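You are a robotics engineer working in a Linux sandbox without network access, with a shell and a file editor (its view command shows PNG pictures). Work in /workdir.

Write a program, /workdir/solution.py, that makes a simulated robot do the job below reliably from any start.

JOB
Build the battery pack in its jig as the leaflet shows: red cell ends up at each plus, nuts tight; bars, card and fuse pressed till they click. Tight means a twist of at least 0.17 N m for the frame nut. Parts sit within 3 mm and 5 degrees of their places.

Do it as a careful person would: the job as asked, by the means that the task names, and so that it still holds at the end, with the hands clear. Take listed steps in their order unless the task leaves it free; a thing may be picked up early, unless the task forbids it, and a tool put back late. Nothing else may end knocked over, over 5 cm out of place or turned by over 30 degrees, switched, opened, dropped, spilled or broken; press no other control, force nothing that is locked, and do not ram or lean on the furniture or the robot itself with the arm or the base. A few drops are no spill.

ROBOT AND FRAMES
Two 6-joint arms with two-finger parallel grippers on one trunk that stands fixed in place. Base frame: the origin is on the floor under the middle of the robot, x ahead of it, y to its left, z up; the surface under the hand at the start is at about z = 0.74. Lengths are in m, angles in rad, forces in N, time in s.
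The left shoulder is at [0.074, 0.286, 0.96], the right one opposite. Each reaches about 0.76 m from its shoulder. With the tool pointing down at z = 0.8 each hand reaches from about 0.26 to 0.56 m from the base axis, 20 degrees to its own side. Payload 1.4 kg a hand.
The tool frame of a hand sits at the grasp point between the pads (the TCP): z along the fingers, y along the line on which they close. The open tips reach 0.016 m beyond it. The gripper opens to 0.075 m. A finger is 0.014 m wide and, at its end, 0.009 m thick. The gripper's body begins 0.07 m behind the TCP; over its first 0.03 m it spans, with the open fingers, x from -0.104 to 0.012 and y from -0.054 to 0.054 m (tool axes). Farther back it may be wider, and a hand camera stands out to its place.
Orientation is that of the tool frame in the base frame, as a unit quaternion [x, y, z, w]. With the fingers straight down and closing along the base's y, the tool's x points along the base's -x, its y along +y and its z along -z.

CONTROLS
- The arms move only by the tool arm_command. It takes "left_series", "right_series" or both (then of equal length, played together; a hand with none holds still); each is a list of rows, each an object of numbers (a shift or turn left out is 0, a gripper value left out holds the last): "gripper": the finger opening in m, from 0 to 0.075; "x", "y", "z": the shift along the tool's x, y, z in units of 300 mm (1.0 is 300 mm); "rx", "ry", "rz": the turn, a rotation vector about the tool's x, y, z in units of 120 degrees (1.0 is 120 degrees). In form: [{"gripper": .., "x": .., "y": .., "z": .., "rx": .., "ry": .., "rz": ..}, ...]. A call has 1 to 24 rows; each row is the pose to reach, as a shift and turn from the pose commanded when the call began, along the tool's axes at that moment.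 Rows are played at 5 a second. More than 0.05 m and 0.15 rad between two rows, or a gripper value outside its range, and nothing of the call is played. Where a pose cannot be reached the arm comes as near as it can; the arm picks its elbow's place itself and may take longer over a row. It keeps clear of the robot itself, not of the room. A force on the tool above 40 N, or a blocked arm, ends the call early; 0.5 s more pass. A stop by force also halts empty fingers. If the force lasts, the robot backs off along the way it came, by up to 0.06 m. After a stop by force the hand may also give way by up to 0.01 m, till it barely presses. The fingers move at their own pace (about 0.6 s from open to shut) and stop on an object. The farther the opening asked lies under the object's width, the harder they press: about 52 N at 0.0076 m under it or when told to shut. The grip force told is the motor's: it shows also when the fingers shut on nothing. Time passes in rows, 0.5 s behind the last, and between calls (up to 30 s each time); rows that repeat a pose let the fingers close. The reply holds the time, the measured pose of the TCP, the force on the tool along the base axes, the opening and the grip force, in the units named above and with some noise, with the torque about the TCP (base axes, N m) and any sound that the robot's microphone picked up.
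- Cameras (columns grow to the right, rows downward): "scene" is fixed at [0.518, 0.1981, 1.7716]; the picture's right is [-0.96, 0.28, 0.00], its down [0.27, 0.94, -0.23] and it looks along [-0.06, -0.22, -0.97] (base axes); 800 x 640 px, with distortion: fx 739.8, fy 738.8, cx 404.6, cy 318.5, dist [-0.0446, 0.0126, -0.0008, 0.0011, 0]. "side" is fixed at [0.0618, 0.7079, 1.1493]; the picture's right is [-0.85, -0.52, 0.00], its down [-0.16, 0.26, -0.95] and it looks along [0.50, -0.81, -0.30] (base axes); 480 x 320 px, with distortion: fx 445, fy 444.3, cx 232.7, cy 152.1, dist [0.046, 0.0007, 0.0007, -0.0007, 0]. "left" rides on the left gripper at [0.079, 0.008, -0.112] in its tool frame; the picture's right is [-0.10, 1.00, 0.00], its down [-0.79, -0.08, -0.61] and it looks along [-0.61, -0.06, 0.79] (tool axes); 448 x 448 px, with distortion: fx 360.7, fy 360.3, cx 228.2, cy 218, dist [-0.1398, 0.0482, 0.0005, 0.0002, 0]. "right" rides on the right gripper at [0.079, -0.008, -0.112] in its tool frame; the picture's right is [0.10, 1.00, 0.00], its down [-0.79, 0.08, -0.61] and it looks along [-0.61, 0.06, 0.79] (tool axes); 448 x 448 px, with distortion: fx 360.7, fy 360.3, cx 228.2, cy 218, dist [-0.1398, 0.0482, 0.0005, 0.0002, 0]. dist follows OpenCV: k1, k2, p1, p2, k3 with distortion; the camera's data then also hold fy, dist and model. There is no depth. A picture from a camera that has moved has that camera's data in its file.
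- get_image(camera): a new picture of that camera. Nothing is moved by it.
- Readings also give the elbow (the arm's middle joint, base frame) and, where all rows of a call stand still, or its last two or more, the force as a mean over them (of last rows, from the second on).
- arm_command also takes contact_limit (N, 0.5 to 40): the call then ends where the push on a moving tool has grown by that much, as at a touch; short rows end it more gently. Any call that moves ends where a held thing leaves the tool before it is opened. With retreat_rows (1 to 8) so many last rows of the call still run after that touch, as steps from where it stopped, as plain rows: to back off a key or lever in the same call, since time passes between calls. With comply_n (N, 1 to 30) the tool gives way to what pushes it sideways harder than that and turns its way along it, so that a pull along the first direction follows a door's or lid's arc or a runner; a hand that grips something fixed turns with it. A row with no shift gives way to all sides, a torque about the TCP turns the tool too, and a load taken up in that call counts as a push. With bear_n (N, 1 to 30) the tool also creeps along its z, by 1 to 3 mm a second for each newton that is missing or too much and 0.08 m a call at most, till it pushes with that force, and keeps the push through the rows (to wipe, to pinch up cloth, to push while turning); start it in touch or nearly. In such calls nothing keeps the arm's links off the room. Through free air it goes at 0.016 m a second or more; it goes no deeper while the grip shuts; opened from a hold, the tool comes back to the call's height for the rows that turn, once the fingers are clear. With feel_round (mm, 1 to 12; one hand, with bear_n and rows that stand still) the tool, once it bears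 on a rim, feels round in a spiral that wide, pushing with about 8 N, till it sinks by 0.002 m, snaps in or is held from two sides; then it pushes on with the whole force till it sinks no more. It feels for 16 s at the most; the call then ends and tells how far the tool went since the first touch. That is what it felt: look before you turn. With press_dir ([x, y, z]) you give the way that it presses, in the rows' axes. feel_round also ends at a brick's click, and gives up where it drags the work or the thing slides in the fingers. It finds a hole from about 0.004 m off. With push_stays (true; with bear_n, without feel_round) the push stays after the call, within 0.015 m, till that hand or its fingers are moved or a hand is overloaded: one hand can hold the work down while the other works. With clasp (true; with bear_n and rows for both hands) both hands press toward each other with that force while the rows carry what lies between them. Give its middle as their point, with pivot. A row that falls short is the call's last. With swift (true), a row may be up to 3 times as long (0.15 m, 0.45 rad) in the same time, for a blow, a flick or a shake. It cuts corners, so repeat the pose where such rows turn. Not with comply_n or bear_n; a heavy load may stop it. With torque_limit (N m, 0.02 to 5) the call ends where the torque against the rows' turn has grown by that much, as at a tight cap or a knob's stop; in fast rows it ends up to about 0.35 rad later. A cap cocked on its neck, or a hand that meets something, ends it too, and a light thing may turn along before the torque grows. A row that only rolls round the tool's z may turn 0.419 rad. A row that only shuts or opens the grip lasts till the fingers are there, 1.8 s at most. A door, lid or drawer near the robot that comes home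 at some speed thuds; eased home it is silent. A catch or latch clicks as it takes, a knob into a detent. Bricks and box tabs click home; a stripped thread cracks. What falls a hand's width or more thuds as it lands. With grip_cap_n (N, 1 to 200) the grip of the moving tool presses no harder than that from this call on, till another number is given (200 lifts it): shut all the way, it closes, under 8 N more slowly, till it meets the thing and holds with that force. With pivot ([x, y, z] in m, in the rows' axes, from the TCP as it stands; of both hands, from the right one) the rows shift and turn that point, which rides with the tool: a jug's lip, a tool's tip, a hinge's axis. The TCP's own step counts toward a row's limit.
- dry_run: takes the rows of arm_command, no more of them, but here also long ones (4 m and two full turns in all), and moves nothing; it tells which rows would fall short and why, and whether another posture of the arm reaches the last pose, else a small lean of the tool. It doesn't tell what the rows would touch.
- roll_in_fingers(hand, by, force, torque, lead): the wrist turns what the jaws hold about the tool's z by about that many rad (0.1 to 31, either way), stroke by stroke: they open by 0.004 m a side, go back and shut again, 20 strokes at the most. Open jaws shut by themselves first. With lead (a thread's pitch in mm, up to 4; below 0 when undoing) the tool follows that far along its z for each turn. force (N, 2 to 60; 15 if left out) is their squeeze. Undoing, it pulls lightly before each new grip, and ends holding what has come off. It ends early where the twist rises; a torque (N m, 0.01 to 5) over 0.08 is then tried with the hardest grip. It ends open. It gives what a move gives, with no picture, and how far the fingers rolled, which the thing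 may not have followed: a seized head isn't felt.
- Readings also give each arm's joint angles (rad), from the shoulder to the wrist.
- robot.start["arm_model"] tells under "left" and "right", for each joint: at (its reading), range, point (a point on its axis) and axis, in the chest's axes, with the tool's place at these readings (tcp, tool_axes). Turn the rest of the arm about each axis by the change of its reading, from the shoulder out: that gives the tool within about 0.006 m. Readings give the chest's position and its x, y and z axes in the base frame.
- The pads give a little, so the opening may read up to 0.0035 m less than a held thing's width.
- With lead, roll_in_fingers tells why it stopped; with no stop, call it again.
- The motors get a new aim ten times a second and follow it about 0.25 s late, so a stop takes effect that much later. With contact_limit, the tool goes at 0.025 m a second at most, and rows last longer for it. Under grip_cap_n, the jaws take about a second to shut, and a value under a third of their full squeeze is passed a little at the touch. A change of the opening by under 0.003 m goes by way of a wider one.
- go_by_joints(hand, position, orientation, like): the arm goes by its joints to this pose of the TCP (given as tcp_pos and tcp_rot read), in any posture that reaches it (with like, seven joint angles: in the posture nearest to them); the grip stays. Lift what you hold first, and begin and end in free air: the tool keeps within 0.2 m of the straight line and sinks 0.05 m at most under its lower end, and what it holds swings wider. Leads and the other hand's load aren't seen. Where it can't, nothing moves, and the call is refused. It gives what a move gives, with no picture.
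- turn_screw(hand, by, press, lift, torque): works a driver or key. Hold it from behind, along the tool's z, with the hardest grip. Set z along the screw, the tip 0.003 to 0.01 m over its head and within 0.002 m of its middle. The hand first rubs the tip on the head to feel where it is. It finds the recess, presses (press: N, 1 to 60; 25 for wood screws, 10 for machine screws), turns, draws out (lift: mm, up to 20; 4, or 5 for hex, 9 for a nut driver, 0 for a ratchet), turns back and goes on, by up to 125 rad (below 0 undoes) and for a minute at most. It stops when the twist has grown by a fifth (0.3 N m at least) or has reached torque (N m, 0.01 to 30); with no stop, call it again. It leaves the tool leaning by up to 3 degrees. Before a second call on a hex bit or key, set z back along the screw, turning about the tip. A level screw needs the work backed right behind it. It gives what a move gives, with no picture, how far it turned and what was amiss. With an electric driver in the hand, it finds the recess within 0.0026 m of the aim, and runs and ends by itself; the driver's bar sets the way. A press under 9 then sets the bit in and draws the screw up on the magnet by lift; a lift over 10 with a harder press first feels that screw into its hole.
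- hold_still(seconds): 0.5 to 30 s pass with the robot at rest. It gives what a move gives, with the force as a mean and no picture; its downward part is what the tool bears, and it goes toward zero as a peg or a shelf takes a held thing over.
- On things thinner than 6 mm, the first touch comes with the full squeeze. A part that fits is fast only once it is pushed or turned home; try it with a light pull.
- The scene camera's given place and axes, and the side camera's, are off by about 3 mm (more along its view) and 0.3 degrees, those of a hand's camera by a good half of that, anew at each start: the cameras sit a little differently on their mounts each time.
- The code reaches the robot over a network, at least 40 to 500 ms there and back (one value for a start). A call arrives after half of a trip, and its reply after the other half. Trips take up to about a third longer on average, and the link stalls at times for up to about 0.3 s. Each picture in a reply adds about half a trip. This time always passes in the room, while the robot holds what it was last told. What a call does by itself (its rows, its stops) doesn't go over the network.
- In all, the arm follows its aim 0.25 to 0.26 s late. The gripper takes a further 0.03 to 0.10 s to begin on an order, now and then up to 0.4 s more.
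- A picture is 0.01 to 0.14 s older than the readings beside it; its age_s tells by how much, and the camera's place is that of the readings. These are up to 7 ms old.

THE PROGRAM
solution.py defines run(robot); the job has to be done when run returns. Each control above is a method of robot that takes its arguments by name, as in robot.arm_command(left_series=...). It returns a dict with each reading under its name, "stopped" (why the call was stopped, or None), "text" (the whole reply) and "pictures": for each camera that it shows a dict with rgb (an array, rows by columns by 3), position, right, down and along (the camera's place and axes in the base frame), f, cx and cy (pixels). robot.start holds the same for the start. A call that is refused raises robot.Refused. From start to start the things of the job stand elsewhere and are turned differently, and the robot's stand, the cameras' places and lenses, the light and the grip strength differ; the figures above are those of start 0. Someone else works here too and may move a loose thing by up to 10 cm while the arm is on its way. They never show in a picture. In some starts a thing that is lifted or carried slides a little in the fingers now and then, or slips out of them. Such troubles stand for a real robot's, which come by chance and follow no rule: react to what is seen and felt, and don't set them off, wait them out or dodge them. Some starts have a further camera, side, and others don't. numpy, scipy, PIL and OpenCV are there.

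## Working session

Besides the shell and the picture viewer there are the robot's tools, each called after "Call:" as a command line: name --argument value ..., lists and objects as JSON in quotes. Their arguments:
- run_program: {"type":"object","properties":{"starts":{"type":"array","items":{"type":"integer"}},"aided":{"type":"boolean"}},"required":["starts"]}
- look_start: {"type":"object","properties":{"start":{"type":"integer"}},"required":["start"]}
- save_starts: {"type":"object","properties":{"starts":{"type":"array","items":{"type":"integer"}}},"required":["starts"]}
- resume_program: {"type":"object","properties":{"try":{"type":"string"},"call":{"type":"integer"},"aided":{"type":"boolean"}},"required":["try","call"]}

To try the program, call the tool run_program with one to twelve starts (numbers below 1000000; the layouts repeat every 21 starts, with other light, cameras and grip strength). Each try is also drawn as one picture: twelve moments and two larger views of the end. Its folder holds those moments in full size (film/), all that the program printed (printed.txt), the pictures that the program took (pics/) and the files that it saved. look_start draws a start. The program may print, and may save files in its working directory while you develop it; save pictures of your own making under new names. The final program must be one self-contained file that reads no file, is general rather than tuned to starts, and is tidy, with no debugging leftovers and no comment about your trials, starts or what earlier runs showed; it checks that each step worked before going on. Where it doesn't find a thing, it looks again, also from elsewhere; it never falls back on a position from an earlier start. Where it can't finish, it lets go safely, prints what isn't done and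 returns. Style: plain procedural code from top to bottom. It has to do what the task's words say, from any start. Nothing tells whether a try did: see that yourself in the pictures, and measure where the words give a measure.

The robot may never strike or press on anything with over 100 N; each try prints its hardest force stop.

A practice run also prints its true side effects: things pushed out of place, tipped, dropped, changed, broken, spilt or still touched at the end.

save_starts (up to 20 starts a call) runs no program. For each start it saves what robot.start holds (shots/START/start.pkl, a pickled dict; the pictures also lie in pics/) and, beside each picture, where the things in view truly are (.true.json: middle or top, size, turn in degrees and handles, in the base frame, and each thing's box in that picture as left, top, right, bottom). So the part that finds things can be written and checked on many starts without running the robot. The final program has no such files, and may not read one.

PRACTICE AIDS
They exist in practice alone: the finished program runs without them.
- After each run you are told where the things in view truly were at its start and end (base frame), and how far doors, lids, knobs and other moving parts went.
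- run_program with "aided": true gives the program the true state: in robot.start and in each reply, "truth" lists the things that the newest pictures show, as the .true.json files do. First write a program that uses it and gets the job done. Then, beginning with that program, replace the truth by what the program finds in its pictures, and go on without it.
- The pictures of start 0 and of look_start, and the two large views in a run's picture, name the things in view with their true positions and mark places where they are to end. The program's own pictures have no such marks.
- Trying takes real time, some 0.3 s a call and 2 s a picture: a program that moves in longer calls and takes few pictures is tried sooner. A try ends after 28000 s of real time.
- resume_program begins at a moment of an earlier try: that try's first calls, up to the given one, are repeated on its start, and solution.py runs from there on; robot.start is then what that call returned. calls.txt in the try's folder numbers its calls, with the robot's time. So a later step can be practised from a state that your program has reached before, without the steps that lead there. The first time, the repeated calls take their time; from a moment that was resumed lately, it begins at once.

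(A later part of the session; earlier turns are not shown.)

```bash
cd /workdir && cat src/g_move.py src/i_look.py
```

```text
# ---------------------------------------------------------------- moving

ROW_UNITS = np.repeat([300, 120 * DEG], 3)
STIFFNESS = 1000 * np.array([400, 400, 400, 20, 18, 9])  # of the joints, in N mm a rad


def call(control, **arguments):
    """Calls the robot, and keeps count of the catches that have been heard to take and not to let go."""
    reply = getattr(world.robot, control)(**arguments)
    heard = reply["text"].partition("heard:")[2].split("\n")[0]
    world.clicks += heard.count("snap") + heard.count("click") - heard.count("pop")
    return reply


def command(**arguments):
    """Moves the arms and takes in their readings."""
    reply = call("arm_command", **arguments)
    for arm in world.arms:
        note_pose(arm, read_pose(reply, arm.name))
        arm.gap = 1000 * reply[arm.name + "_finger_gap"]
        arm.force, arm.moment = np.array(reply[arm.name + "_wrist_force"]), 1000 * np.array(reply[arm.name + "_moment"])
    return reply


def rows_for(origin, readings):
    """The rows that lead through these poses; the turn may grow beyond half a circle."""
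    steps = np.array([offset(origin, reading) for reading in readings])
    for before, turn in zip(steps[:, 3:], steps[1:, 3:]):
        if length(turn - before) > np.pi:
            turn *= 1 - 2 * np.pi / length(turn)
    return [dict(zip(("x", "y", "z", "rx", "ry", "rz"), map(float, step / ROW_UNITS))) for step in steps]


def play(arm, readings, gap=None, told=None, **options):
    """Moves a hand through poses that are given as the robot reads them. A hand under load is not
    where it was last told to be."""
    origins = [arm.read if told is None else told, *readings]
    for start in range(0, len(readings), 24):
        rows = rows_for(origins[start], readings[start:start + 24])
        if gap is not None:
            rows[0]["gripper"] = float(np.clip(gap, 0, 75)) / 1000
        reply = command(**{arm.name + "_series": rows}, **options)
        if reply["stopped"] or "out of reach" in reply["text"]:
            break
    return reply


def between(start, end, step=35.0, turn=0.12):
    """Poses in a straight line after start and up to end."""
    motion = offset(start, end)
    count = int(max(length(motion[:3]) / step, length(motion[3:]) / turn)) + 1
    return [moved(start, motion * (k + 1) / count) for k in range(count)]


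def go(arm, target, step=35.0, **options):
    """Moves a hand straight to where it truly is at the target."""
    goal = reading_for(arm, target)
    return play(arm, between(arm.read, goal, step) + [goal], **options)


def has_hold(arm):
    return arm.gap > max(arm.held.width - 5, 1)


def check_hold(arm):
    if arm.held and not has_hold(arm):
        raise Trouble(f"the {arm.held.kind} slipped out of the fingers")


def check_move(arm, reply):
    check_hold(arm)
    if reply["stopped"]:
        raise Trouble(f"the {arm.name} arm was stopped: {reply['stopped']}")


def servo(arm, target, within, turn=0.012, tries=4):
    """Corrects a hand till its grasp point, or the foot of what it holds, is at the target.
    The joints stick a little, so the wrist is left alone once it is near enough."""
    point = arm.held.local[:3, 3] if arm.held else np.zeros(3)
    for _ in range(tries):
        shift = apply(target, point) - apply(where(arm), point)
        if length(shift) > 80:
            break
        if length(offset(where(arm), target)[3:]) > turn or length(shift) > 6:
            goal = reading_for(arm, target)
        elif length(shift * (1, 1, 0.6)) > within:
            joints = joints_for(arm, arm.read)
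            motions = motions_at(arm, joints)[:, :3]
            joints[:3] += np.linalg.solve(motions[:3] + np.cross(motions[3:].T, apply(arm.read, point)).T, shift)
            goal = tool_at(arm, joints)
        else:
            break
        check_move(arm, play(arm, between(arm.read, goal, 10) + [goal]))
        if length(arm.force) > 12:
            break
    if length(apply(target, point) - apply(where(arm), point)) > within + 4 or length(arm.force) > 12:
        raise Trouble(f"the {arm.name} hand is held up")


def spaced(arm, joints, step, turn):
    """Read poses along a path of joint angles, as far apart as a row may be."""
    poses = tool_at(arm, joints)
    motions = np.array([offset(a, b) for a, b in zip(poses, poses[1:])])
    rows = np.r_[0, np.cumsum(np.maximum(length(motions[:, :3]) / step, length(motions[:, 3:]) / turn))]
    shares = np.linspace(0, 1, int(rows[-1]) + 3)[1:]
    marks = rows[-1] * np.minimum(shares * 1.1, 0.5 + shares / 2)
    return tool_at(arm, np.transpose([np.interp(marks, rows, angle) for angle in joints.T]))


def park_pose(arm):
    return pointing_down((200, arm.side * 520, 980), arm.side * 50 * DEG)


def path_depth(arm, joints, room):
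    """How deep the hand and its load come into the room that other things need."""
    reads = tool_at(arm, joints)
    tools = np.array([locate_hand(arm, read)[0] for read in reads])
    points = hand_points(tools, np.full(len(tools), max(arm.gap, 30)))
    if arm.held:
        # A long load may tip in the fingers.
        load = np.array([apply(tool @ arm.held.local, arm.held.shape.edges[::3, :3]) for tool in tools])
        load[..., 2] -= 0.25 * np.maximum(length((load - tools[:, None, :3, 3])[..., :2]) - 30, 0)
        points = np.hstack([points, load])
    body = min(*body_room(reads[[0, -1]]), 180) - body_room(reads).min()
    return max((room[map_cells(points)] + table_level() - points[..., 2]).max(), body - 3)


def route(arm, target):
    """Joint angles that lead up, over everything and down to the target, by the lowest clear way."""
    start, room = where(arm), room_around()[-1]
    ends = [joints_for(arm, arm.read), joints_to_reach(arm, target)]
    drawn_in = joints_for(arm, pointing_down((330, arm.side * 300, 940)))
    shares, ways = np.linspace(0, 1, 41)[:, None], []
    for lift, pull in sorted(lattice(np.arange(0, 141, 20), (0, 0.3, 0.6, 1)), key=lambda way: way @ (1, 150)):
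        level = min(start[2, 3], target[2, 3]) + lift
        up, down = (joints_to_reach(arm, np.array([raised(end, share * max(0, level - end[2, 3])) for share in shares[::4, 0]]))
                    for end in (start, target))
        over = up[-1] + shares * (down[-1] - up[-1])
        over[:, 1:5] += pull * np.sin(np.pi * shares) * (drawn_in - over)[:, 1:5]
        up, over, down = (np.clip(part, *(arm.limits + [[0.02], [-0.02]])) for part in (up, over, down))
        ways.append((path_depth(arm, over, room), np.vstack([ends[0], up[1:-1], over, down[-2:0:-1], ends[1]])))
        if ways[-1][0] <= 0:
            break
    return min(ways, key=lambda way: way[0])[1]


def sweep(arm, joints):
    check_move(arm, play(arm, spaced(arm, joints, *((28, 0.11) if arm.held else (40, 0.125)))))


def park(arm):
    if length(where(arm)[:3, 3] - park_pose(arm)[:3, 3]) > 100:
        sweep(arm, route(arm, park_pose(arm)))


def set_fingers(arm, gap):
    play(arm, [arm.read] * 3, gap)


def travel(arm, target, gap=None):
    """Takes a hand to a pose in free air, with the other one out of the way, and sets its fingers there."""
    for other in world.arms:
        if other is not arm:
            park(other)
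    for _ in range(3):
        sweep(arm, route(arm, target))
        if length(offset(where(arm), target)[:3]) < 35:
            break
    else:
        raise Trouble(f"the {arm.name} hand does not get there")
    if gap is not None and abs(gap - arm.gap) > 1:
        set_fingers(arm, gap)


def lower(arm, depth):
    """Sinks a hand slowly till it touches, or by this much. Friction in the joints can pass for a
    touch, so it tries on till the hand sinks no more."""
    floor = where(arm)[2, 3] - depth
    for attempt in range(10):
        height = where(arm)[2, 3]
        goal = reading_for(arm, raised(where(arm), floor - height))
        reply = play(arm, between(arm.read, goal, 1.3), contact_limit=7 if attempt and arm.force[2] < 1.5 else 5)
        check_hold(arm)
        if where(arm)[2, 3] < floor + 1.5 or attempt and height - where(arm)[2, 3] < 0.7 or not reply["stopped"]:
            break


def ease_off(arm):
    """Takes back the push that a hand keeps up. The load on its soft joints tells where it is told to be."""
    for _ in range(4):
        if length(arm.force) > 4:
            joints = joints_for(arm, arm.read)
            torques = np.r_[arm.force, arm.moment + np.cross(arm.read[:3, 3], arm.force)] @ motions_at(arm, joints)
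            told = tool_at(arm, joints - 0.6 * torques / STIFFNESS)
            play(arm, between(told, arm.read, 10, 0.06) + [arm.read], told=told)


def bear_down(arm, force, shifts=np.zeros((10, 3)), **options):
    """Presses straight down with this force while the hand goes through these shifts, and eases off."""
    down = [-float(part) for part in where(arm)[2, :3]]
    play(arm, [pose(shift) @ arm.read for shift in shifts], bear_n=force, press_dir=down, **options)
    ease_off(arm)
    unsettle(arm)
    loosen(first("holder"), 2 * IN_PLAY)
    check_hold(arm)

# ---------------------------------------------------------------- looking

NUDGED = np.array([2.5, 2.5, 0.1, 0.002, 0.002, 0.08])
SLIDES = np.outer([0.05, 0.7, 3], [2, 0.1, 2, 0.004, 0.07, 0.004])
IN_PLAY = np.array([0.5, 0.5, 0.1, 0.001, 0.001, 0.003])


def is_loose(thing):
    return thing.kind not in FIXED and thing.parent.kind != "arm" and not any(seat.done and seat.part is thing for seat in world.seats)


def slide_doubt(shot, thing):
    """How far a held part may have slid: a wider doubt counts only if the part then fits the picture clearly better."""
    before, qualities = world.spread.copy(), []
    for doubt, margin in zip(SLIDES, (0, 0.1, 0.3 if thing.width < THIN else 0.15)):
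        loosen(thing, doubt, PADS)
        result = fit_part(shot, thing)
        qualities.append((result.quality if verdict(result) else 0) - margin)
        world.spread = before.copy()
    return SLIDES[np.argmax(qualities)]


def follow(shot, thing):
    """Tracks a part; one that may have moved, and is not seen in its place, is sought a little way round."""
    if thing.parent.kind == "arm":
        loosen(thing, slide_doubt(shot, thing), PADS)
    thing.seen, before = track(shot, thing), world.spread.copy()
    if thing.seen is False and is_loose(thing):
        loosen(thing, 2 * NUDGED)
        thing.seen = bool(track(shot, thing))
        world.spread = world.spread if thing.seen else before


def lose(thing):
    thing.not_at.append(apply(where(thing), thing.shape.middle))
    thing.found, thing.misses, thing.hunts = False, 0, 0
    for seat in world.seats:
        seat.done &= seat.part is not thing


def look(arm):
    """Takes a picture with a hand's camera, and fits all that it shows."""
    picture = call("get_image", camera=arm.name)["pictures"][arm.name]
    note_pose(arm, camera_pose(picture) @ np.linalg.inv(arm.mount))
    shot = develop(picture, arm.camera)
    if arm.gap > 25 and not arm.held:
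        calibrate_camera(shot, arm)
    align(shot)
    for thing in known():
        follow(shot, thing)
        ray = where(arm.camera)[:3, 3] - where(thing)[:3, 3]
        thing.misses = 0 if thing.seen else thing.misses + (thing.seen is False and ray[2] > 0.45 * length(ray))
        if thing.misses > 1 and is_loose(thing):
            lose(thing)
    return shot


def look_from_above():
    return develop(call("get_image", camera="scene")["pictures"]["scene"], world.scene)


def astray(shot):
    """The loose parts that are lost, or that a picture doesn't show in their places."""
    return [thing for thing in world.things if is_loose(thing)
            and (not thing.found or verdict(fit_part(shot, thing)) is False)]


def search_all(shot, things, ways, qualities):
    """Looks for these parts in so many of their ways of resting; the clearest finds are settled first."""
    for least in qualities:
        for thing in things:
            if not thing.seen:
                search(shot, thing, RESTS[thing.kind][:ways], least)


def hunt():
    """Looks for lost parts with the hands' cameras, first where they were last and then all over the table."""
    lost = [thing for thing in world.things if not thing.found and thing.hunts < 2]
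    views = list(lattice((290, 430, 570), np.arange(-420, 421, 140)))
    for thing in lost:
        thing.hunts, thing.seen = thing.hunts + 1, None
    while views and not all(thing.found for thing in lost):
        sought = next(thing for thing in lost if not thing.found)
        homes = homes_of(sought)
        last = sought.not_at[-1] if sought.not_at else where(first(homes[0][0] if homes else "jig"))[:3, 3]
        x, y = views.pop(length(np.array(views) - last[:2]).argmin())
        arm = world.arms[int(y < 0)]
        tool = pointing_down((0.7 * x + 50, y, table_level() + 150), 0, (x - 450) / 10 * DEG)
        if world.top[map_cells(np.array([x, y]))]:
            travel(arm, tool, 75)
            search_all(look(arm), [thing for thing in lost if not thing.found], None, [1.05])


def survey():
    """Checks the loose parts from above, and finds those that are not where they were."""
    if not astray(look_from_above()):
        return
    for arm in world.arms:
        park(arm)
    shot = look_from_above()
    things = astray(shot)
    for thing in things:
        thing.seen = None
    search_all(shot, things, None, [1.25, 1])
    hunt()
    for arm in world.arms:
        park(arm)
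    survey_table(look_from_above())


def set_up(robot):
    """Parks the arms and finds all parts in the scene camera's picture."""
    world.__dict__.update(robot=robot, state=np.zeros(STATES), spread=np.zeros((STATES, STATES)), used=0, nodes=[],
                          top=None, strangers=0, clicks=0, seats=leaflet_steps(),
                          faults=(Trouble, robot.Refused, ValueError, cv2.error))
    world.table = add_node(None, pose((0, 0, 740)), [0, 0, 10, 0, 0, 0])
    world.scene = add_node(None, camera_pose(robot.start["pictures"]["scene"]), [3, 3, 5] + [0.005] * 3, balance=None)
    world.arms = [add_arm("left", 1, robot.start), add_arm("right", -1, robot.start)]
    kinds = [*FIXED, *sorted((seat.kind for seat in world.seats), key=lambda kind: -shape_of(kind).radius)]
    world.things = [add_node(world.table, np.eye(4), np.zeros(6), kind=kind, shape=shape_of(kind), found=False,
                             seen=None, misses=0, hunts=0, not_at=[]) for kind in kinds]
    for arm in world.arms:
        sweep(arm, np.linspace(joints_for(arm, arm.read), joints_for(arm, park_pose(arm)), 40))
    for _ in range(3):
        if not all(first(kind).found for kind in FIXED):
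            find_parts(look_from_above())
    if not first("jig").found:
        hunt()
    if not first("jig").found:
        raise Trouble("the jig is not to be seen")


def find_parts(shot):
    survey_table(shot)
    world.leaflets *= 0
    search_all(shot, [thing for thing in world.things if thing.shape.radius > 60], 1, [0])
    survey_table(shot)
    search_all(shot, world.things, 1, [1.25, 1])
    survey_table(shot)


def get_bearings():
    """Lets each hand look at the table from a few sides, which tells how far off its readings are."""
    x, y, _ = where(first("jig"))[:3, 3]
    for arm in world.arms:
        for ahead, aside, height, yaw, pitch in ((0, 130, 220, -20, 0), (60, 100, 160, -80, 20), (40, 150, 140, 45, 5)):
            at = (min(x, 380) + ahead, y / 2 + arm.side * aside, table_level() + height)
            travel(arm, pointing_down(at, arm.side * yaw * DEG, pitch * DEG), 75)
            look(arm)
```

```bash
cd /workdir && cat src/e_find.py src/c_filter.py
```

```text
# ---------------------------------------------------------------- following the parts

def verdict(result):
    """True if a fit shows its part, False if the part is clearly not there, None if it cannot tell."""
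    if result is None or result.share < 0.15:
        return None
    if result.support > 0.4 and result.colour > 0.25 and result.quality > 0.8:
        return True
    return False if result.share > 0.4 and (result.quality < 0.6 or result.support < 0.35) else None


def picture_floor(shot, thing):
    """What one picture cannot tell about a part, however many edges agree: its distance most of all,
    and its tilt where it is flat and seen face on."""
    ray = apply(np.linalg.inv(where(thing)), where(shot.camera)[:3, 3]) - thing.shape.middle
    pixel, along = length(ray) / shot.focus[0], ray / length(ray)
    root = np.zeros((6, 10))
    root[:, :6] = np.diag(pixel * np.repeat([0.2, 0.3 / thing.shape.radius], 3))
    root[:3, 6] = ray * 0.3 * pixel / thing.shape.radius
    root[3:, 7:] = (np.eye(3) - np.outer(along, along)) * 1.5 * pixel / np.ptp(np.vstack(thing.shape.corners) @ along)
    root = adjoint(pose(thing.shape.middle)) @ root
    return root @ root.T


def fit_part(shot, thing):
    slope, floor = relative_slope(thing, shot.camera), picture_floor(shot, thing)
    result = fit(shot, placed([thing]), placed(known(thing)), slope @ world.spread @ slope.T + floor)
    if result is not None:
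        result.slope, result.floor = slope, floor
    return result


def track(shot, thing):
    """Fits one part and, if it is seen, takes the fit in."""
    result = thing.result = fit_part(shot, thing)
    if verdict(result):
        correct(result.slope, result.motion, result.floor, result.weight)
    return verdict(result)


def calibrate_camera(shot, arm):
    """Finds where a hand's camera sits from the outline of the fingers."""
    edges = np.array([np.r_[start + part * (end - start), (end - start) * 1.5 / length(end - start)]
                      for side in BOTH for line in [(FINGER_OUTLINE + (0, arm.gap / 2, 0)) * (1, side, 1)]
                      for start, end in zip(line, line[1:]) for part in evenly(0, 1, 1.5 / length(end - start))])
    slope, floor = relative_slope(arm, arm.camera), np.diag([0.2, 0.2, 0.4, 0.002, 0.002, 0.002]) ** 2
    view, prior = np.linalg.inv(arm.camera.local), slope @ world.spread @ slope.T + floor
    motion = rough_search(shot, view, Record(edges=edges, probes=np.zeros((0, 3)), colours=np.zeros(0)), prior)
    motion, weight, support = fine_search(shot, view, edges, prior, motion)
    if support > 0.5:
        correct(slope, motion, floor, weight)
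        shot.mask = robot_mask(shot)


def align(shot):
    """Finds roughly where the camera is, if that is in doubt, from all that stands on the table."""
    things = [thing for thing in known() if thing.parent.kind != "arm"]
    if not things:
        return
    slope, floor = relative_slope(things[0], shot.camera), np.diag(np.repeat([1.5, 0.006], 3) ** 2)
    prior = slope @ world.spread @ slope.T
    result = fit(shot, placed(things), [], prior + floor) if np.trace(prior[:3, :3]) > 4 ** 2 else None
    if result is not None and result.support > 0.35:
        correct(slope, result.motion, floor, result.weight)


# ---------------------------------------------------------------- the table from above

CELL = 2
MAP_X, MAP_Y = np.arange(100, 950, CELL), np.arange(-650, 650, CELL)


def map_index(points):
    """The row and column of the table's maps at these points."""
    return (points[..., :2] - np.float32((MAP_X[0], MAP_Y[0]))) / CELL


def table_level():
    return world.table.local[2, 3]


def plan_view(shot, height):
    """For each cell of the maps, the pixel that shows it if it lies so high above the table."""
    points = lattice(MAP_X, MAP_Y, [table_level() + height]).reshape(len(MAP_X), len(MAP_Y), 3)
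    local = apply(np.linalg.inv(where(shot.camera)), points)
    return np.where((length(local[..., :2]) < 1.1 * local[..., 2])[..., None], project(shot, local), -9)


def silhouettes(shot, things, margin):
    mask = np.zeros_like(shot.mask)
    view = np.linalg.inv(where(shot.camera))
    for shape, place in placed(things):
        for corners in shape.corners:
            local = apply(view @ place, corners)
            if (length(local[:, :2]) < 1.2 * local[:, 2]).any():
                fill(mask, project(shot, local))
    return cv2.dilate(mask, np.ones((2 * margin + 1,) * 2, np.uint8))


def survey_table(shot):
    """Maps the table top, and the heights of what stands on it and is not a part of the job."""
    pixels = plan_view(shot, 0)
    in_view = sample(shot.mask, pixels, 1) == 0
    bare = in_view & (length(blur(sample(shot.tint, pixels), 1) - tint_of(TABLE_RGB)) < 0.075)
    square = np.ones((3, 3), np.uint8)
    bare = cv2.morphologyEx(np.uint8(bare), cv2.MORPH_OPEN, square)
    if world.top is None:
        _, labels, sizes, _ = cv2.connectedComponentsWithStats(bare)
        world.top = np.zeros_like(bare)
        for label in np.flatnonzero(sizes[1:, 4] > 0.1 * sizes[1:, 4].max()) + 1:
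            world.top[labels == label] = 1
        fill(world.top, np.argwhere(world.top)[:, ::-1])
    behind = np.cumsum(cv2.erode(world.top, square, iterations=10), 0) > 0
    strange = behind & in_view & (bare == 0) & (sample(silhouettes(shot, known(), 3), pixels) == 0)
    _, labels, sizes, _ = cv2.connectedComponentsWithStats(cv2.morphologyEx(np.uint8(strange), cv2.MORPH_OPEN, square))
    large = np.uint8((labels > 0) & (sizes[labels, 4] * CELL ** 2 > 15000))
    large = cv2.morphologyEx(large, cv2.MORPH_OPEN, square, iterations=10)
    shadow = cv2.morphologyEx(np.maximum.accumulate(large, 0), cv2.MORPH_CLOSE, np.ones((1, 31), np.uint8))
    ramp = LEAFLET_SLOPE * CELL * np.cumsum(shadow, 0)
    heights = np.maximum(ramp, np.where((labels > 0) & (shadow == 0), STRANGER_HEIGHT, 0))
    world.strangers = np.float32(np.where(in_view, heights, np.maximum(ramp, world.strangers)))
    world.leaflets = cv2.morphologyEx(large, cv2.MORPH_OPEN, square, iterations=15) | (ramp > 80)


LEAFLET_SLOPE = 1.9
STRANGER_HEIGHT = 70


def height_map(things):
    """How high these parts reach above the table, cell by cell."""
    heights = np.zeros((len(MAP_X), len(MAP_Y)), np.float32)
    blocks = [apply(place, corners) for shape, place in placed(things) for corners in shape.corners]
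    for block in sorted(blocks, key=lambda corners: corners[:, 2].max()):
        fill(heights, map_index(block)[:, ::-1], float(block[:, 2].max() - table_level()))
    return heights


def map_cells(points):
    cells = np.int32(map_index(points) + 0.5)
    return np.clip(cells[..., 0], 0, len(MAP_X) - 1), np.clip(cells[..., 1], 0, len(MAP_Y) - 1)


# ---------------------------------------------------------------- finding a part anew

ON_END, ON_BACK, ON_FACE, ON_HEAD = (0, 0, 0), (0, 90, 0), (0, -90, 0), (180, 0, 0)
FIXED, THIN_PARTS = ("jig", "cell rack", "card rack"), ("card", "fuse")
# The ways in which each kind may lie, the usual one first.
RESTS = {kind: [ON_END] for kind in SOLIDS} | {"fuse": [ON_BACK], "card": [ON_BACK, ON_FACE]}
RESTS |= {kind: [ON_END, ON_BACK] for kind in SOLIDS if kind.endswith("cell")}
RESTS |= {kind: [ON_END, ON_BACK, ON_HEAD, (0, 40, 0)] for kind in SOLIDS if kind.endswith("bar")}
RESTS["nut"] = [ON_END, ON_BACK, ON_HEAD, (0, 50, 0)]
RESTS["frame"] = [ON_END, ON_BACK, ON_FACE]


def is_ground(thing):
    """Tells if other parts may have come to lie on this one."""
    return thing.kind in FIXED or thing.parent.kind == "jig"


def resting(shape, turn):
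    """The pose of a part that is turned so (in degrees), with its middle over the origin and lying on z = 0."""
    place = pose(turn=np.array(turn) * DEG)
    low = min(apply(place, corners)[:, 2].min() for corners in shape.corners)
    return pose((*-apply(place, shape.middle)[:2], -low)) @ place


def stencil(shape, rest):
    """A part from straight above: its level, its edges and colours at about that level, and a ring round it."""
    eye = np.array([0.0, 0.0, 1e5])
    edges = facing_edges(shape, rest, eye)
    edges = edges[~is_hidden(eye, edges[:, :3], [(shape, rest)]) & (length(edges[:, 3:5]) > 0.1)]
    level = np.median(edges[:, 2])
    probes = apply(rest, shape.probes[:, :3])
    upward = (shape.probes[:, 3:] @ rest[2, :3] > 0.4) & (np.abs(probes[:, 2] - level) < 9)
    upward &= ~is_hidden(eye, probes, [(shape, rest)])
    hull = cv2.convexHull(np.float32(apply(rest, np.vstack(shape.corners))[:, :2]))
    around = lattice(*[np.arange(low - 7, high + 7, 2.0) for low, high in zip(hull.min(0)[0], hull.max(0)[0])])
    ring = around[[2.5 < -cv2.pointPolygonTest(hull, tuple(point), True) < 7 for point in around]]
    return level, edges[np.abs(edges[:, 2] - level) < 4], probes[upward, :2], shape.colours[upward], ring


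def stencil_score(image, points, weights):
    """The weighted sum of the image at these points round each cell."""
    cells = np.int32(np.round(points / CELL))
    half = np.abs(cells).max(0)
    kernel = np.zeros(2 * half + 1, np.float32)
    np.add.at(kernel, tuple((cells + half).T), weights)
    return cv2.filter2D(image, -1, kernel, borderType=cv2.BORDER_CONSTANT)


def likely_places(shot, thing, rest, count):
    """The poses in which a part that rests so is most like what the picture shows."""
    level, edges, probes, colours, ring = stencil(thing.shape, rest)
    pixels = plan_view(shot, level)
    # A part that went astray may lie on top of any other.
    taken = silhouettes(shot, [other for other in known(thing) if other.kind == thing.kind
                               or not thing.not_at and (not is_ground(other) or thing.kind in FIXED)], 0)
    free = sample(shot.mask | taken, pixels, 1) == 0
    allowed = free & (cv2.dilate(world.top, np.ones((9, 9), np.uint8)) > 0) & (world.leaflets == 0) & (MAP_X < 720)[:, None]
    if not allowed.any():
        return []
    window = tuple(slice(max(0, k.min() - 20), k.max() + 20) for k in np.nonzero(allowed))
    pixels, free, allowed = pixels[window], free[window], allowed[window]
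    field = [blur(layer * free, 0.8) for layer in cv2.split(edge_field(sample(shot.rgb, pixels)))]
    maps = {colour: sample(colour_map(shot, colour), pixels) * free for colour in set(colours)}
    main = np.bincount(colours, minlength=1).argmax()
    span = np.pi / 2 if thing.kind in FIXED else np.pi
    yaws = [0] if is_round(thing.kind) and abs(rest[2, 2]) > 0.9 else evenly(-span, span, max(6 / thing.shape.radius, 6 * DEG))
    best, best_yaw = np.full(free.shape, -1, np.float32), np.zeros(free.shape)
    for yaw in yaws:
        turn = pose(turn=(0, 0, yaw))[:2, :2].T
        size, angle = length(edges[:, 3:5]), 2 * (np.arctan2(edges[:, 4], edges[:, 3]) + yaw)
        score = sum(stencil_score(layer, edges[:, :2] @ turn, wave * size / size.sum())
                    for layer, wave in zip(field, (np.cos(angle), -np.sin(angle))))
        for colour, image in maps.items():
            points = probes[colours == colour]
            weights = np.full(len(points), (0.25 + 0.25 * (colour == main) * len(maps)) / len(points) / len(maps))
            if colour == main:
                points, weights = np.vstack([points, ring]), np.r_[weights, np.full(len(ring), -0.3 / len(ring))]
            score += stencil_score(image, points @ turn, weights)
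        best_yaw[score > best] = yaw
        best = np.maximum(best, score)
    best[~allowed] = -1
    places = []
    for _ in range(count):
        row, column = np.unravel_index(best.argmax(), best.shape)
        at = (MAP_X[window[0]][row], MAP_Y[window[1]][column], table_level())
        places.append((pose(at, (0, 0, best_yaw[row, column])) @ rest, level))
        cv2.circle(best, (int(column), int(row)), 6, -1, -1)
    return places


def homes_of(thing):
    """The places in the racks where such a part may stand, each with a head start for how likely it is."""
    if thing.kind.endswith("cell"):
        return [("cell rack", pose((x, y, 4)), 0.1) for x, y in RACK_HOLES]
    if thing.kind == "card":
        return [("card rack", pose((-25.5, 0, 2.8), (0, 0, yaw)) @ pose(turn=(0, 0.04, 0)), head_start)
                for yaw, head_start in ((0, 0.3), (np.pi, 0))]
    return [("card rack", pose((x, 0, 5.9)), 0.1) for x in (29.3, -25) if thing.kind == "fuse"]


def first(kind):
    return next(thing for thing in world.things if thing.kind == kind)


def on_ground(shape, place, ground, eye):
    """Lifts and tips a pose on the table till the part lies on whatever is under it, and looks the same to the eye."""
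    middle = apply(place, shape.middle)
    points = apply(place, shape.edges[:, :3])
    points -= 2 * np.sign(points - middle) * (1, 1, 0)
    sunk = ground[map_cells(points)] + table_level() - points[:, 2]
    lift, *slope = linprog((1, 0, 0), -np.c_[np.ones(len(points)), (points - middle)[:, :2]], -sunk,
                           bounds=[(0, None), (-0.7, 0.7), (-0.7, 0.7)]).x
    ray = (eye - middle) / (eye - middle)[2]
    return pose(middle + lift * ray, (slope[1], -slope[0], 0)) @ pose(-middle) @ place if lift > 1.5 else None


def guesses(shot, thing, turns):
    """Where a part may be, as (parent, pose on it, doubt, head start)."""
    if thing.found:
        yield thing.parent, thing.local, [1, 1, 0.5, 0.01, 0.01, 0.03], 0.02
    for kind, local, head_start in homes_of(thing):
        rack = first(kind)
        if rack.found and all(length(offset(where(rack) @ local, where(other))[:3]) > 8 for other in known(thing, rack)):
            yield rack, local, [0.8, 0.8, 0.3, 0.02, 0.03, 0.02], head_start
    for seat in world.seats:
        if seat.part is thing:
            yield first(seat.base), raised(seat.local, 2), [1, 1, 2, 0.02, 0.02, 0.02], 0
            for height in (4, 9) if thing.kind in THIN_PARTS else ():
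                yield first(seat.base), raised(seat.local, height), [2, 2, 2.5, 0.15, 0.1, 0.02], -0.05
    eye, onto_table = where(shot.camera)[:3, 3], np.linalg.inv(where(world.table))
    ground = height_map([other for other in known(thing) if thing.not_at or is_ground(other)])
    for turn in turns:
        for place, level in likely_places(shot, thing, resting(thing.shape, turn), 8 if thing.not_at else 6):
            remote = 0.15 * (first("jig").found and abs(place[1, 3] - where(first("jig"))[1, 3]) > 420)
            height, ray = float(ground[map_cells(apply(place, thing.shape.middle))]), eye - place[:3, 3] - (0, 0, level)
            local = onto_table @ pose(ray * height / ray[2]) @ place
            # From afar, an empty pocket is much like the end of a cell.
            if height > 0 and turn == ON_END and thing.kind.endswith("cell") and shot.camera is world.scene:
                continue
            yield world.table, local, [2, 2, 0.05, 0.001, 0.001, 0.1], -0.1 * (height > 0) - remote
            if thing.not_at:
                propped = on_ground(thing.shape, place, ground, eye)
                if propped is not None:
                    yield world.table, onto_table @ propped, [2, 2, 2, 0.06, 0.06, 0.1], -0.07 - remote
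                if shot.camera is not world.scene:
                    yield world.table, raised(local, 4), [4, 4, 4, 0.12, 0.12, 0.1], -0.2 - remote


def is_possible(shot, thing):
    """A part cannot reach into another one. From afar, it is not taken to be where a near look
    missed it, and from near not where it was missed again and again."""
    points = apply(where(thing), (thing.shape.probes[:, :3] + thing.shape.middle) / 2)
    if sum(length(points.mean(0) - spot) < 12 for spot in thing.not_at) > (0 if shot.camera is world.scene else 2):
        return False
    return all(is_inside(solid, apply(np.linalg.inv(where(other)), points), 0).mean() < 0.15
               for other in known(thing, thing.parent) for solid in other.shape.solids)


def contrast(shot, thing):
    """How much a part's patch of the picture differs from what is round it."""
    inner, near, far = (silhouettes(shot, [thing], margin) > shot.mask for margin in (0, 2, 6))
    if not inner.any() or not (far > near).any():
        return 0
    own, around = (np.median(shot.rgb[patch], 0) for patch in (inner, far > near))
    return length(own - around) / length(np.maximum(own, around))


def search(shot, thing, turns, least):
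    """Looks for a part all over a picture, in each of these ways of resting. If in vain, it stays as it was."""
    before, spread, results = (thing.parent, thing.local), world.spread.copy(), []
    for parent, local, doubt, head_start in guesses(shot, thing, turns):
        settle(thing, parent, local, doubt)
        result = fit_part(shot, thing)
        if verdict(result) and result.share > 0.25:
            own = result.slope @ world.spread @ result.slope.T
            thing.local = moved(thing.local, own @ np.linalg.solve(own + result.floor, result.motion))
            if is_possible(shot, thing):
                # Bare wood has much the same tint as the fuse, and the bare table as the card.
                faint = 2 * max(0, 0.25 - contrast(shot, thing)) if thing.kind in THIN_PARTS else 0
                results.append((result.quality + head_start - faint, parent, local, doubt, result))
    world.last = sorted(results, key=lambda entry: -entry[0])
    quality, parent, local, doubt = max(results, key=lambda entry: entry[0], default=[0] * 4)[:4]
    if quality > least:
        settle(thing, parent, max(local @ symmetries(thing.kind), key=lambda equal: np.vdot(equal[:3, :3], before[1][:3, :3])), doubt)
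        thing.found = thing.seen = bool(track(shot, thing))
    else:
        (thing.parent, thing.local), world.spread = before, spread

# ---------------------------------------------------------------- the arms

# A finger as it looks: cross-sections in the tool frame, with the far edge x, the thickness and z, and its outline.
FINGER = [(-4.6, 2.5, 15.3), (-17.8, 5.2, 0.7), (-29, 7.4, -12.3), (-55, 18.7, -39.5), (-94, 25, -55), (-94, 28, -63)]
FINGER_OUTLINE = np.array([(-41.1, 1.7, -25.2), (-17.8, 0.1, 0.7), (-4.6, 0.1, 15.2), (5.3, 0.2, 15.4),
                           (6.5, 2.4, 14.8), (6.1, 3.7, 9.5), (6.3, 7.4, -12.3), (6.5, 18.7, -39.5)])
# A finger as it touches things: a stack of blocks, each from which x to which, how thick, and from which z to which.
TIP = 16
FINGER_BLOCKS = [((-7, 7), 9, (5, TIP)), ((-31, 7), 9, (-11, 5)), ((-49, 12), 17.5, (-32.5, -11)),
                 ((-78, 12), 22, (-46.5, -32.5)), ((-104, 12), 28, (-70, -46.5))]
# The hand's body, motor, boom and camera, each as eight corners.
BODY = [lattice((-102, 10), (-54, 54), (-100, -68)), lattice((-84, -10), (-33, 33), (-205, -100)),
        lattice((-10, 79), (-14, 14), (-129, -115)), apply(pose((79, 0, -112), (0, -0.66, 0)), lattice((-12, 12), (-21, 21), (-23, 0)))]


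def hand_blocks(gap):
    """The pieces of a hand as it looks, each as eight corners in the tool frame."""
    blocks = []
    for side in BOTH:
        cuts = [lattice((x, 6.4), side * (gap / 2 + np.array([0, thick])), [z]) for x, thick, z in FINGER]
        blocks += [np.vstack(pair) for pair in zip(cuts, cuts[1:])]
    return blocks + [lattice((-98, 8), (-54, 54), (-100, -63))] + BODY[1:]


def link_moves(arm, joints):
    """How each link is moved from its place in the arm's model, for one or many sets of joint angles."""
    links = [np.eye(4)]
    for axis, point, angles in zip(arm.axes, arm.points, np.moveaxis(joints - arm.at, -1, 0)[..., None, None]):
        twist = np.vstack([np.c_[np.cross(np.eye(3), axis), np.cross(point, axis)], np.zeros(4)])
        links.append(links[-1] @ (np.eye(4) + np.sin(angles) * twist + (1 - np.cos(angles)) * (twist @ twist)))
    return links


def tool_at(arm, joints):
    return link_moves(arm, joints)[-1] @ arm.tool


def motions_at(arm, joints):
    """The motion that each joint gives the tool, column by column."""
    return np.transpose([adjoint(link) @ np.r_[np.cross(point, axis), axis]
                         for link, axis, point in zip(link_moves(arm, joints), arm.axes, arm.points)])


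def bends(arm, tools):
    """The angles between the links that bring the tool to each of these poses."""
    shoulder, upper, fore, neck = arm.links
    x, y, height = np.moveaxis(tools[..., :3, :3] @ arm.wrist + tools[..., :3, 3] - arm.foot, -1, 0)
    swing = np.arctan2(y, x)
    cos, sin = np.cos(swing)[..., None], np.sin(swing)[..., None]
    outward = cos * tools[..., 0, :3] + sin * tools[..., 1, :3]
    sideways = cos * tools[..., 1, :3] - sin * tools[..., 0, :3]
    lean = np.arctan2(outward[..., 2], -tools[..., 2, 2])
    hinge = np.cos(lean)[..., None] * outward + np.sin(lean)[..., None] * tools[..., 2, :3]
    out, up = np.hypot(x, y) - shoulder - neck * np.sin(lean), height + neck * np.cos(lean)
    elbow = np.arccos(np.clip((out ** 2 + up ** 2 - upper ** 2 - fore ** 2) / (2 * upper * fore), -1, 1))
    lift = np.arctan2(out, up) - np.arctan2(fore * np.sin(elbow), upper + fore * np.cos(elbow))
    return np.stack([swing, lift, elbow, np.pi - lean - lift - elbow, np.arcsin(np.clip(sideways[..., 2], -1, 1)),
                     np.arctan2(hinge[..., 1], -hinge[..., 0])], -1)


def joints_for(arm, tools):
    return arm.at + arm.signs * (bends(arm, tools) - arm.bends)


def read_pose(reply, name):
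    return pose(1000 * np.array(reply[name + "_tcp_pos"]), Rotation.from_quat(reply[name + "_tcp_rot"]).as_rotvec())


def camera_pose(picture):
    return pose_of_axes([picture["right"], picture["down"], picture["along"]], 1000 * np.array(picture["position"]))


def add_arm(name, side, start):
    model = start["arm_model"][name]
    used = [i for i, axis in enumerate(model["axis"]) if any(axis)]
    chest = pose_of_axes(start["chest axes"], 1000 * np.array(start["chest position"]))
    axes = np.array(model["axis"])[used] @ chest[:3, :3].T
    points = apply(chest, 1000 * np.array(model["point"])[used])
    tool = chest @ pose_of_axes(model["tool_axes"], 1000 * np.array(model["tcp"]))
    wrist = points[5] + axes[5] * ((points[4] - points[5]) @ axes[5])
    arm = Record(name=name, kind="arm", side=side, axes=axes / length(axes)[:, None], points=points, tool=tool,
                 at=np.array(model["at"])[used], limits=np.array(model["range"])[used].T,
                 foot=np.r_[points[0, :2], points[1, 2]], wrist=apply(np.linalg.inv(tool), wrist),
                 links=(length((points[1] - points[0])[:2]), *length(np.diff([*points[1:4], wrist], axis=0))),
                 read=read_pose(start, name), gap=1000 * start[name + "_finger_gap"], slot=new_slot(18), held=None,
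                 failures=[])
    arm.bends = bends(arm, tool)
    arm.signs = np.sign(np.diag(bends(arm, tool_at(arm, arm.at + 0.01 * np.eye(6))) - arm.bends))
    usual = pointing_down((400, side * 100, 820))
    arm.usual = joints_for(arm, usual)
    world.spread[arm.slot, arm.slot] = np.diag(np.repeat([0.045, 0.012, PLAY], 6) ** 2)
    arm.base = add_node(None, pose(arm.foot), [25] * 3 + [0.02] * 3)
    arm.mount = np.linalg.inv(arm.read) @ camera_pose(start["pictures"][name])
    arm.camera = add_node(arm, arm.mount, [2] * 3 + [0.004] * 3, balance=None)
    slope = (np.linalg.inv(adjoint(usual)) @ locate_hand(arm, usual)[1])[:3]
    correct(slope, np.zeros(3), 8.0 ** 2 * np.eye(3), 1e3 * np.eye(3))
    return arm


# ---------------------------------------------------------------- the filter
# A node is a pose on a parent: the table, a hand or another part. An arm has an offset, a gain
# and some play at each joint, which tell where its hand truly is when it is read somewhere.

STATES = 192
PLAY = 0.003


def new_slot(size):
    world.used += size
    return slice(world.used - size, world.used)


def add_node(parent, local, doubt, kind="node", **fields):
    node = Record(slot=new_slot(6), kind=kind, **fields)
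    world.nodes.append(node)
    settle(node, parent, local, doubt)
    return node


def settle(node, parent, local, doubt, about=None):
    """Puts a node on a parent anew, forgetting what was known of it."""
    node.parent, node.local = parent, local
    world.spread[node.slot] = world.spread[:, node.slot] = 0
    loosen(node, doubt, about)


def loosen(node, doubt, about=None):
    """Adds doubt along and round the parent's axes, about a point that is given in them."""
    if about is None:
        about = apply(node.local, node.shape.middle if hasattr(node, "shape") else np.zeros(3))
    root = adjoint(np.linalg.inv(node.local) @ pose(about)) * doubt
    root[5] *= not is_round(node.kind)
    world.spread[node.slot, node.slot] += root @ root.T


def locate_hand(arm, read):
    joints = joints_for(arm, read)
    zero, gain, play = world.state[arm.slot].reshape(3, 6)
    truly = joints + zero + gain * (joints - arm.usual) + play
    base, slope = locate(arm.base)
    base, motions = base @ pose(-arm.foot), motions_at(arm, truly)
    slope[:, arm.slot] = adjoint(base) @ np.hstack([motions, motions * (joints - arm.usual), motions])
    return base @ tool_at(arm, truly), slope


def locate(node):
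    """A node's pose in the base frame, and how it moves with the filter's states."""
    if node is None:
        return np.eye(4), np.zeros((6, STATES))
    if node.kind == "arm":
        return locate_hand(node, node.read)
    place, slope = locate(node.parent)
    place = place @ node.local
    slope[:, node.slot] += adjoint(place)
    return place, slope


def where(node):
    return locate(node)[0]


def joints_to_reach(arm, targets):
    """The joint angles that the arm reads when its hand is truly at each of these poses."""
    zero, gain, play = world.state[arm.slot].reshape(3, 6)
    joints = joints_for(arm, pose(arm.foot) @ np.linalg.inv(arm.base.local) @ targets)
    return (joints - zero - play + gain * arm.usual) / (1 + gain)


def reading_for(arm, target):
    return tool_at(arm, joints_to_reach(arm, target))


def unsettle(arm, keep=0.3, size=1.7 * PLAY):
    """Forgets how the play in the joints lies, all but a share; a change of the load calls for this."""
    play = slice(arm.slot.stop - 6, arm.slot.stop)
    world.state[play] *= keep
    world.spread[play] *= keep
    world.spread[:, play] *= keep
    world.spread[play, play] += (1 - keep ** 2) * size ** 2 * np.eye(6)


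def note_pose(arm, read):
    """Takes a new reading. The play in the joints is the less known the farther they have moved."""
    keep = np.exp(-np.abs(joints_for(arm, read) - joints_for(arm, arm.read)).max() / 0.25)
    unsettle(arm, keep, PLAY)
    arm.read = read


def correct(slope, found, floor, weight):
    """Takes in a best fit that was found with the prior slope . spread . slope' + floor and this information."""
    link = world.spread @ slope.T
    prior = slope @ link + floor
    world.state += link @ np.linalg.solve(prior, found)
    world.spread -= link @ np.linalg.solve(np.eye(len(found)) + weight @ prior, weight) @ link.T
    world.spread = (world.spread + world.spread.T) / 2
    for node in world.nodes:
        node.local = moved(node.local, world.state[node.slot])
        world.state[node.slot] = 0
```

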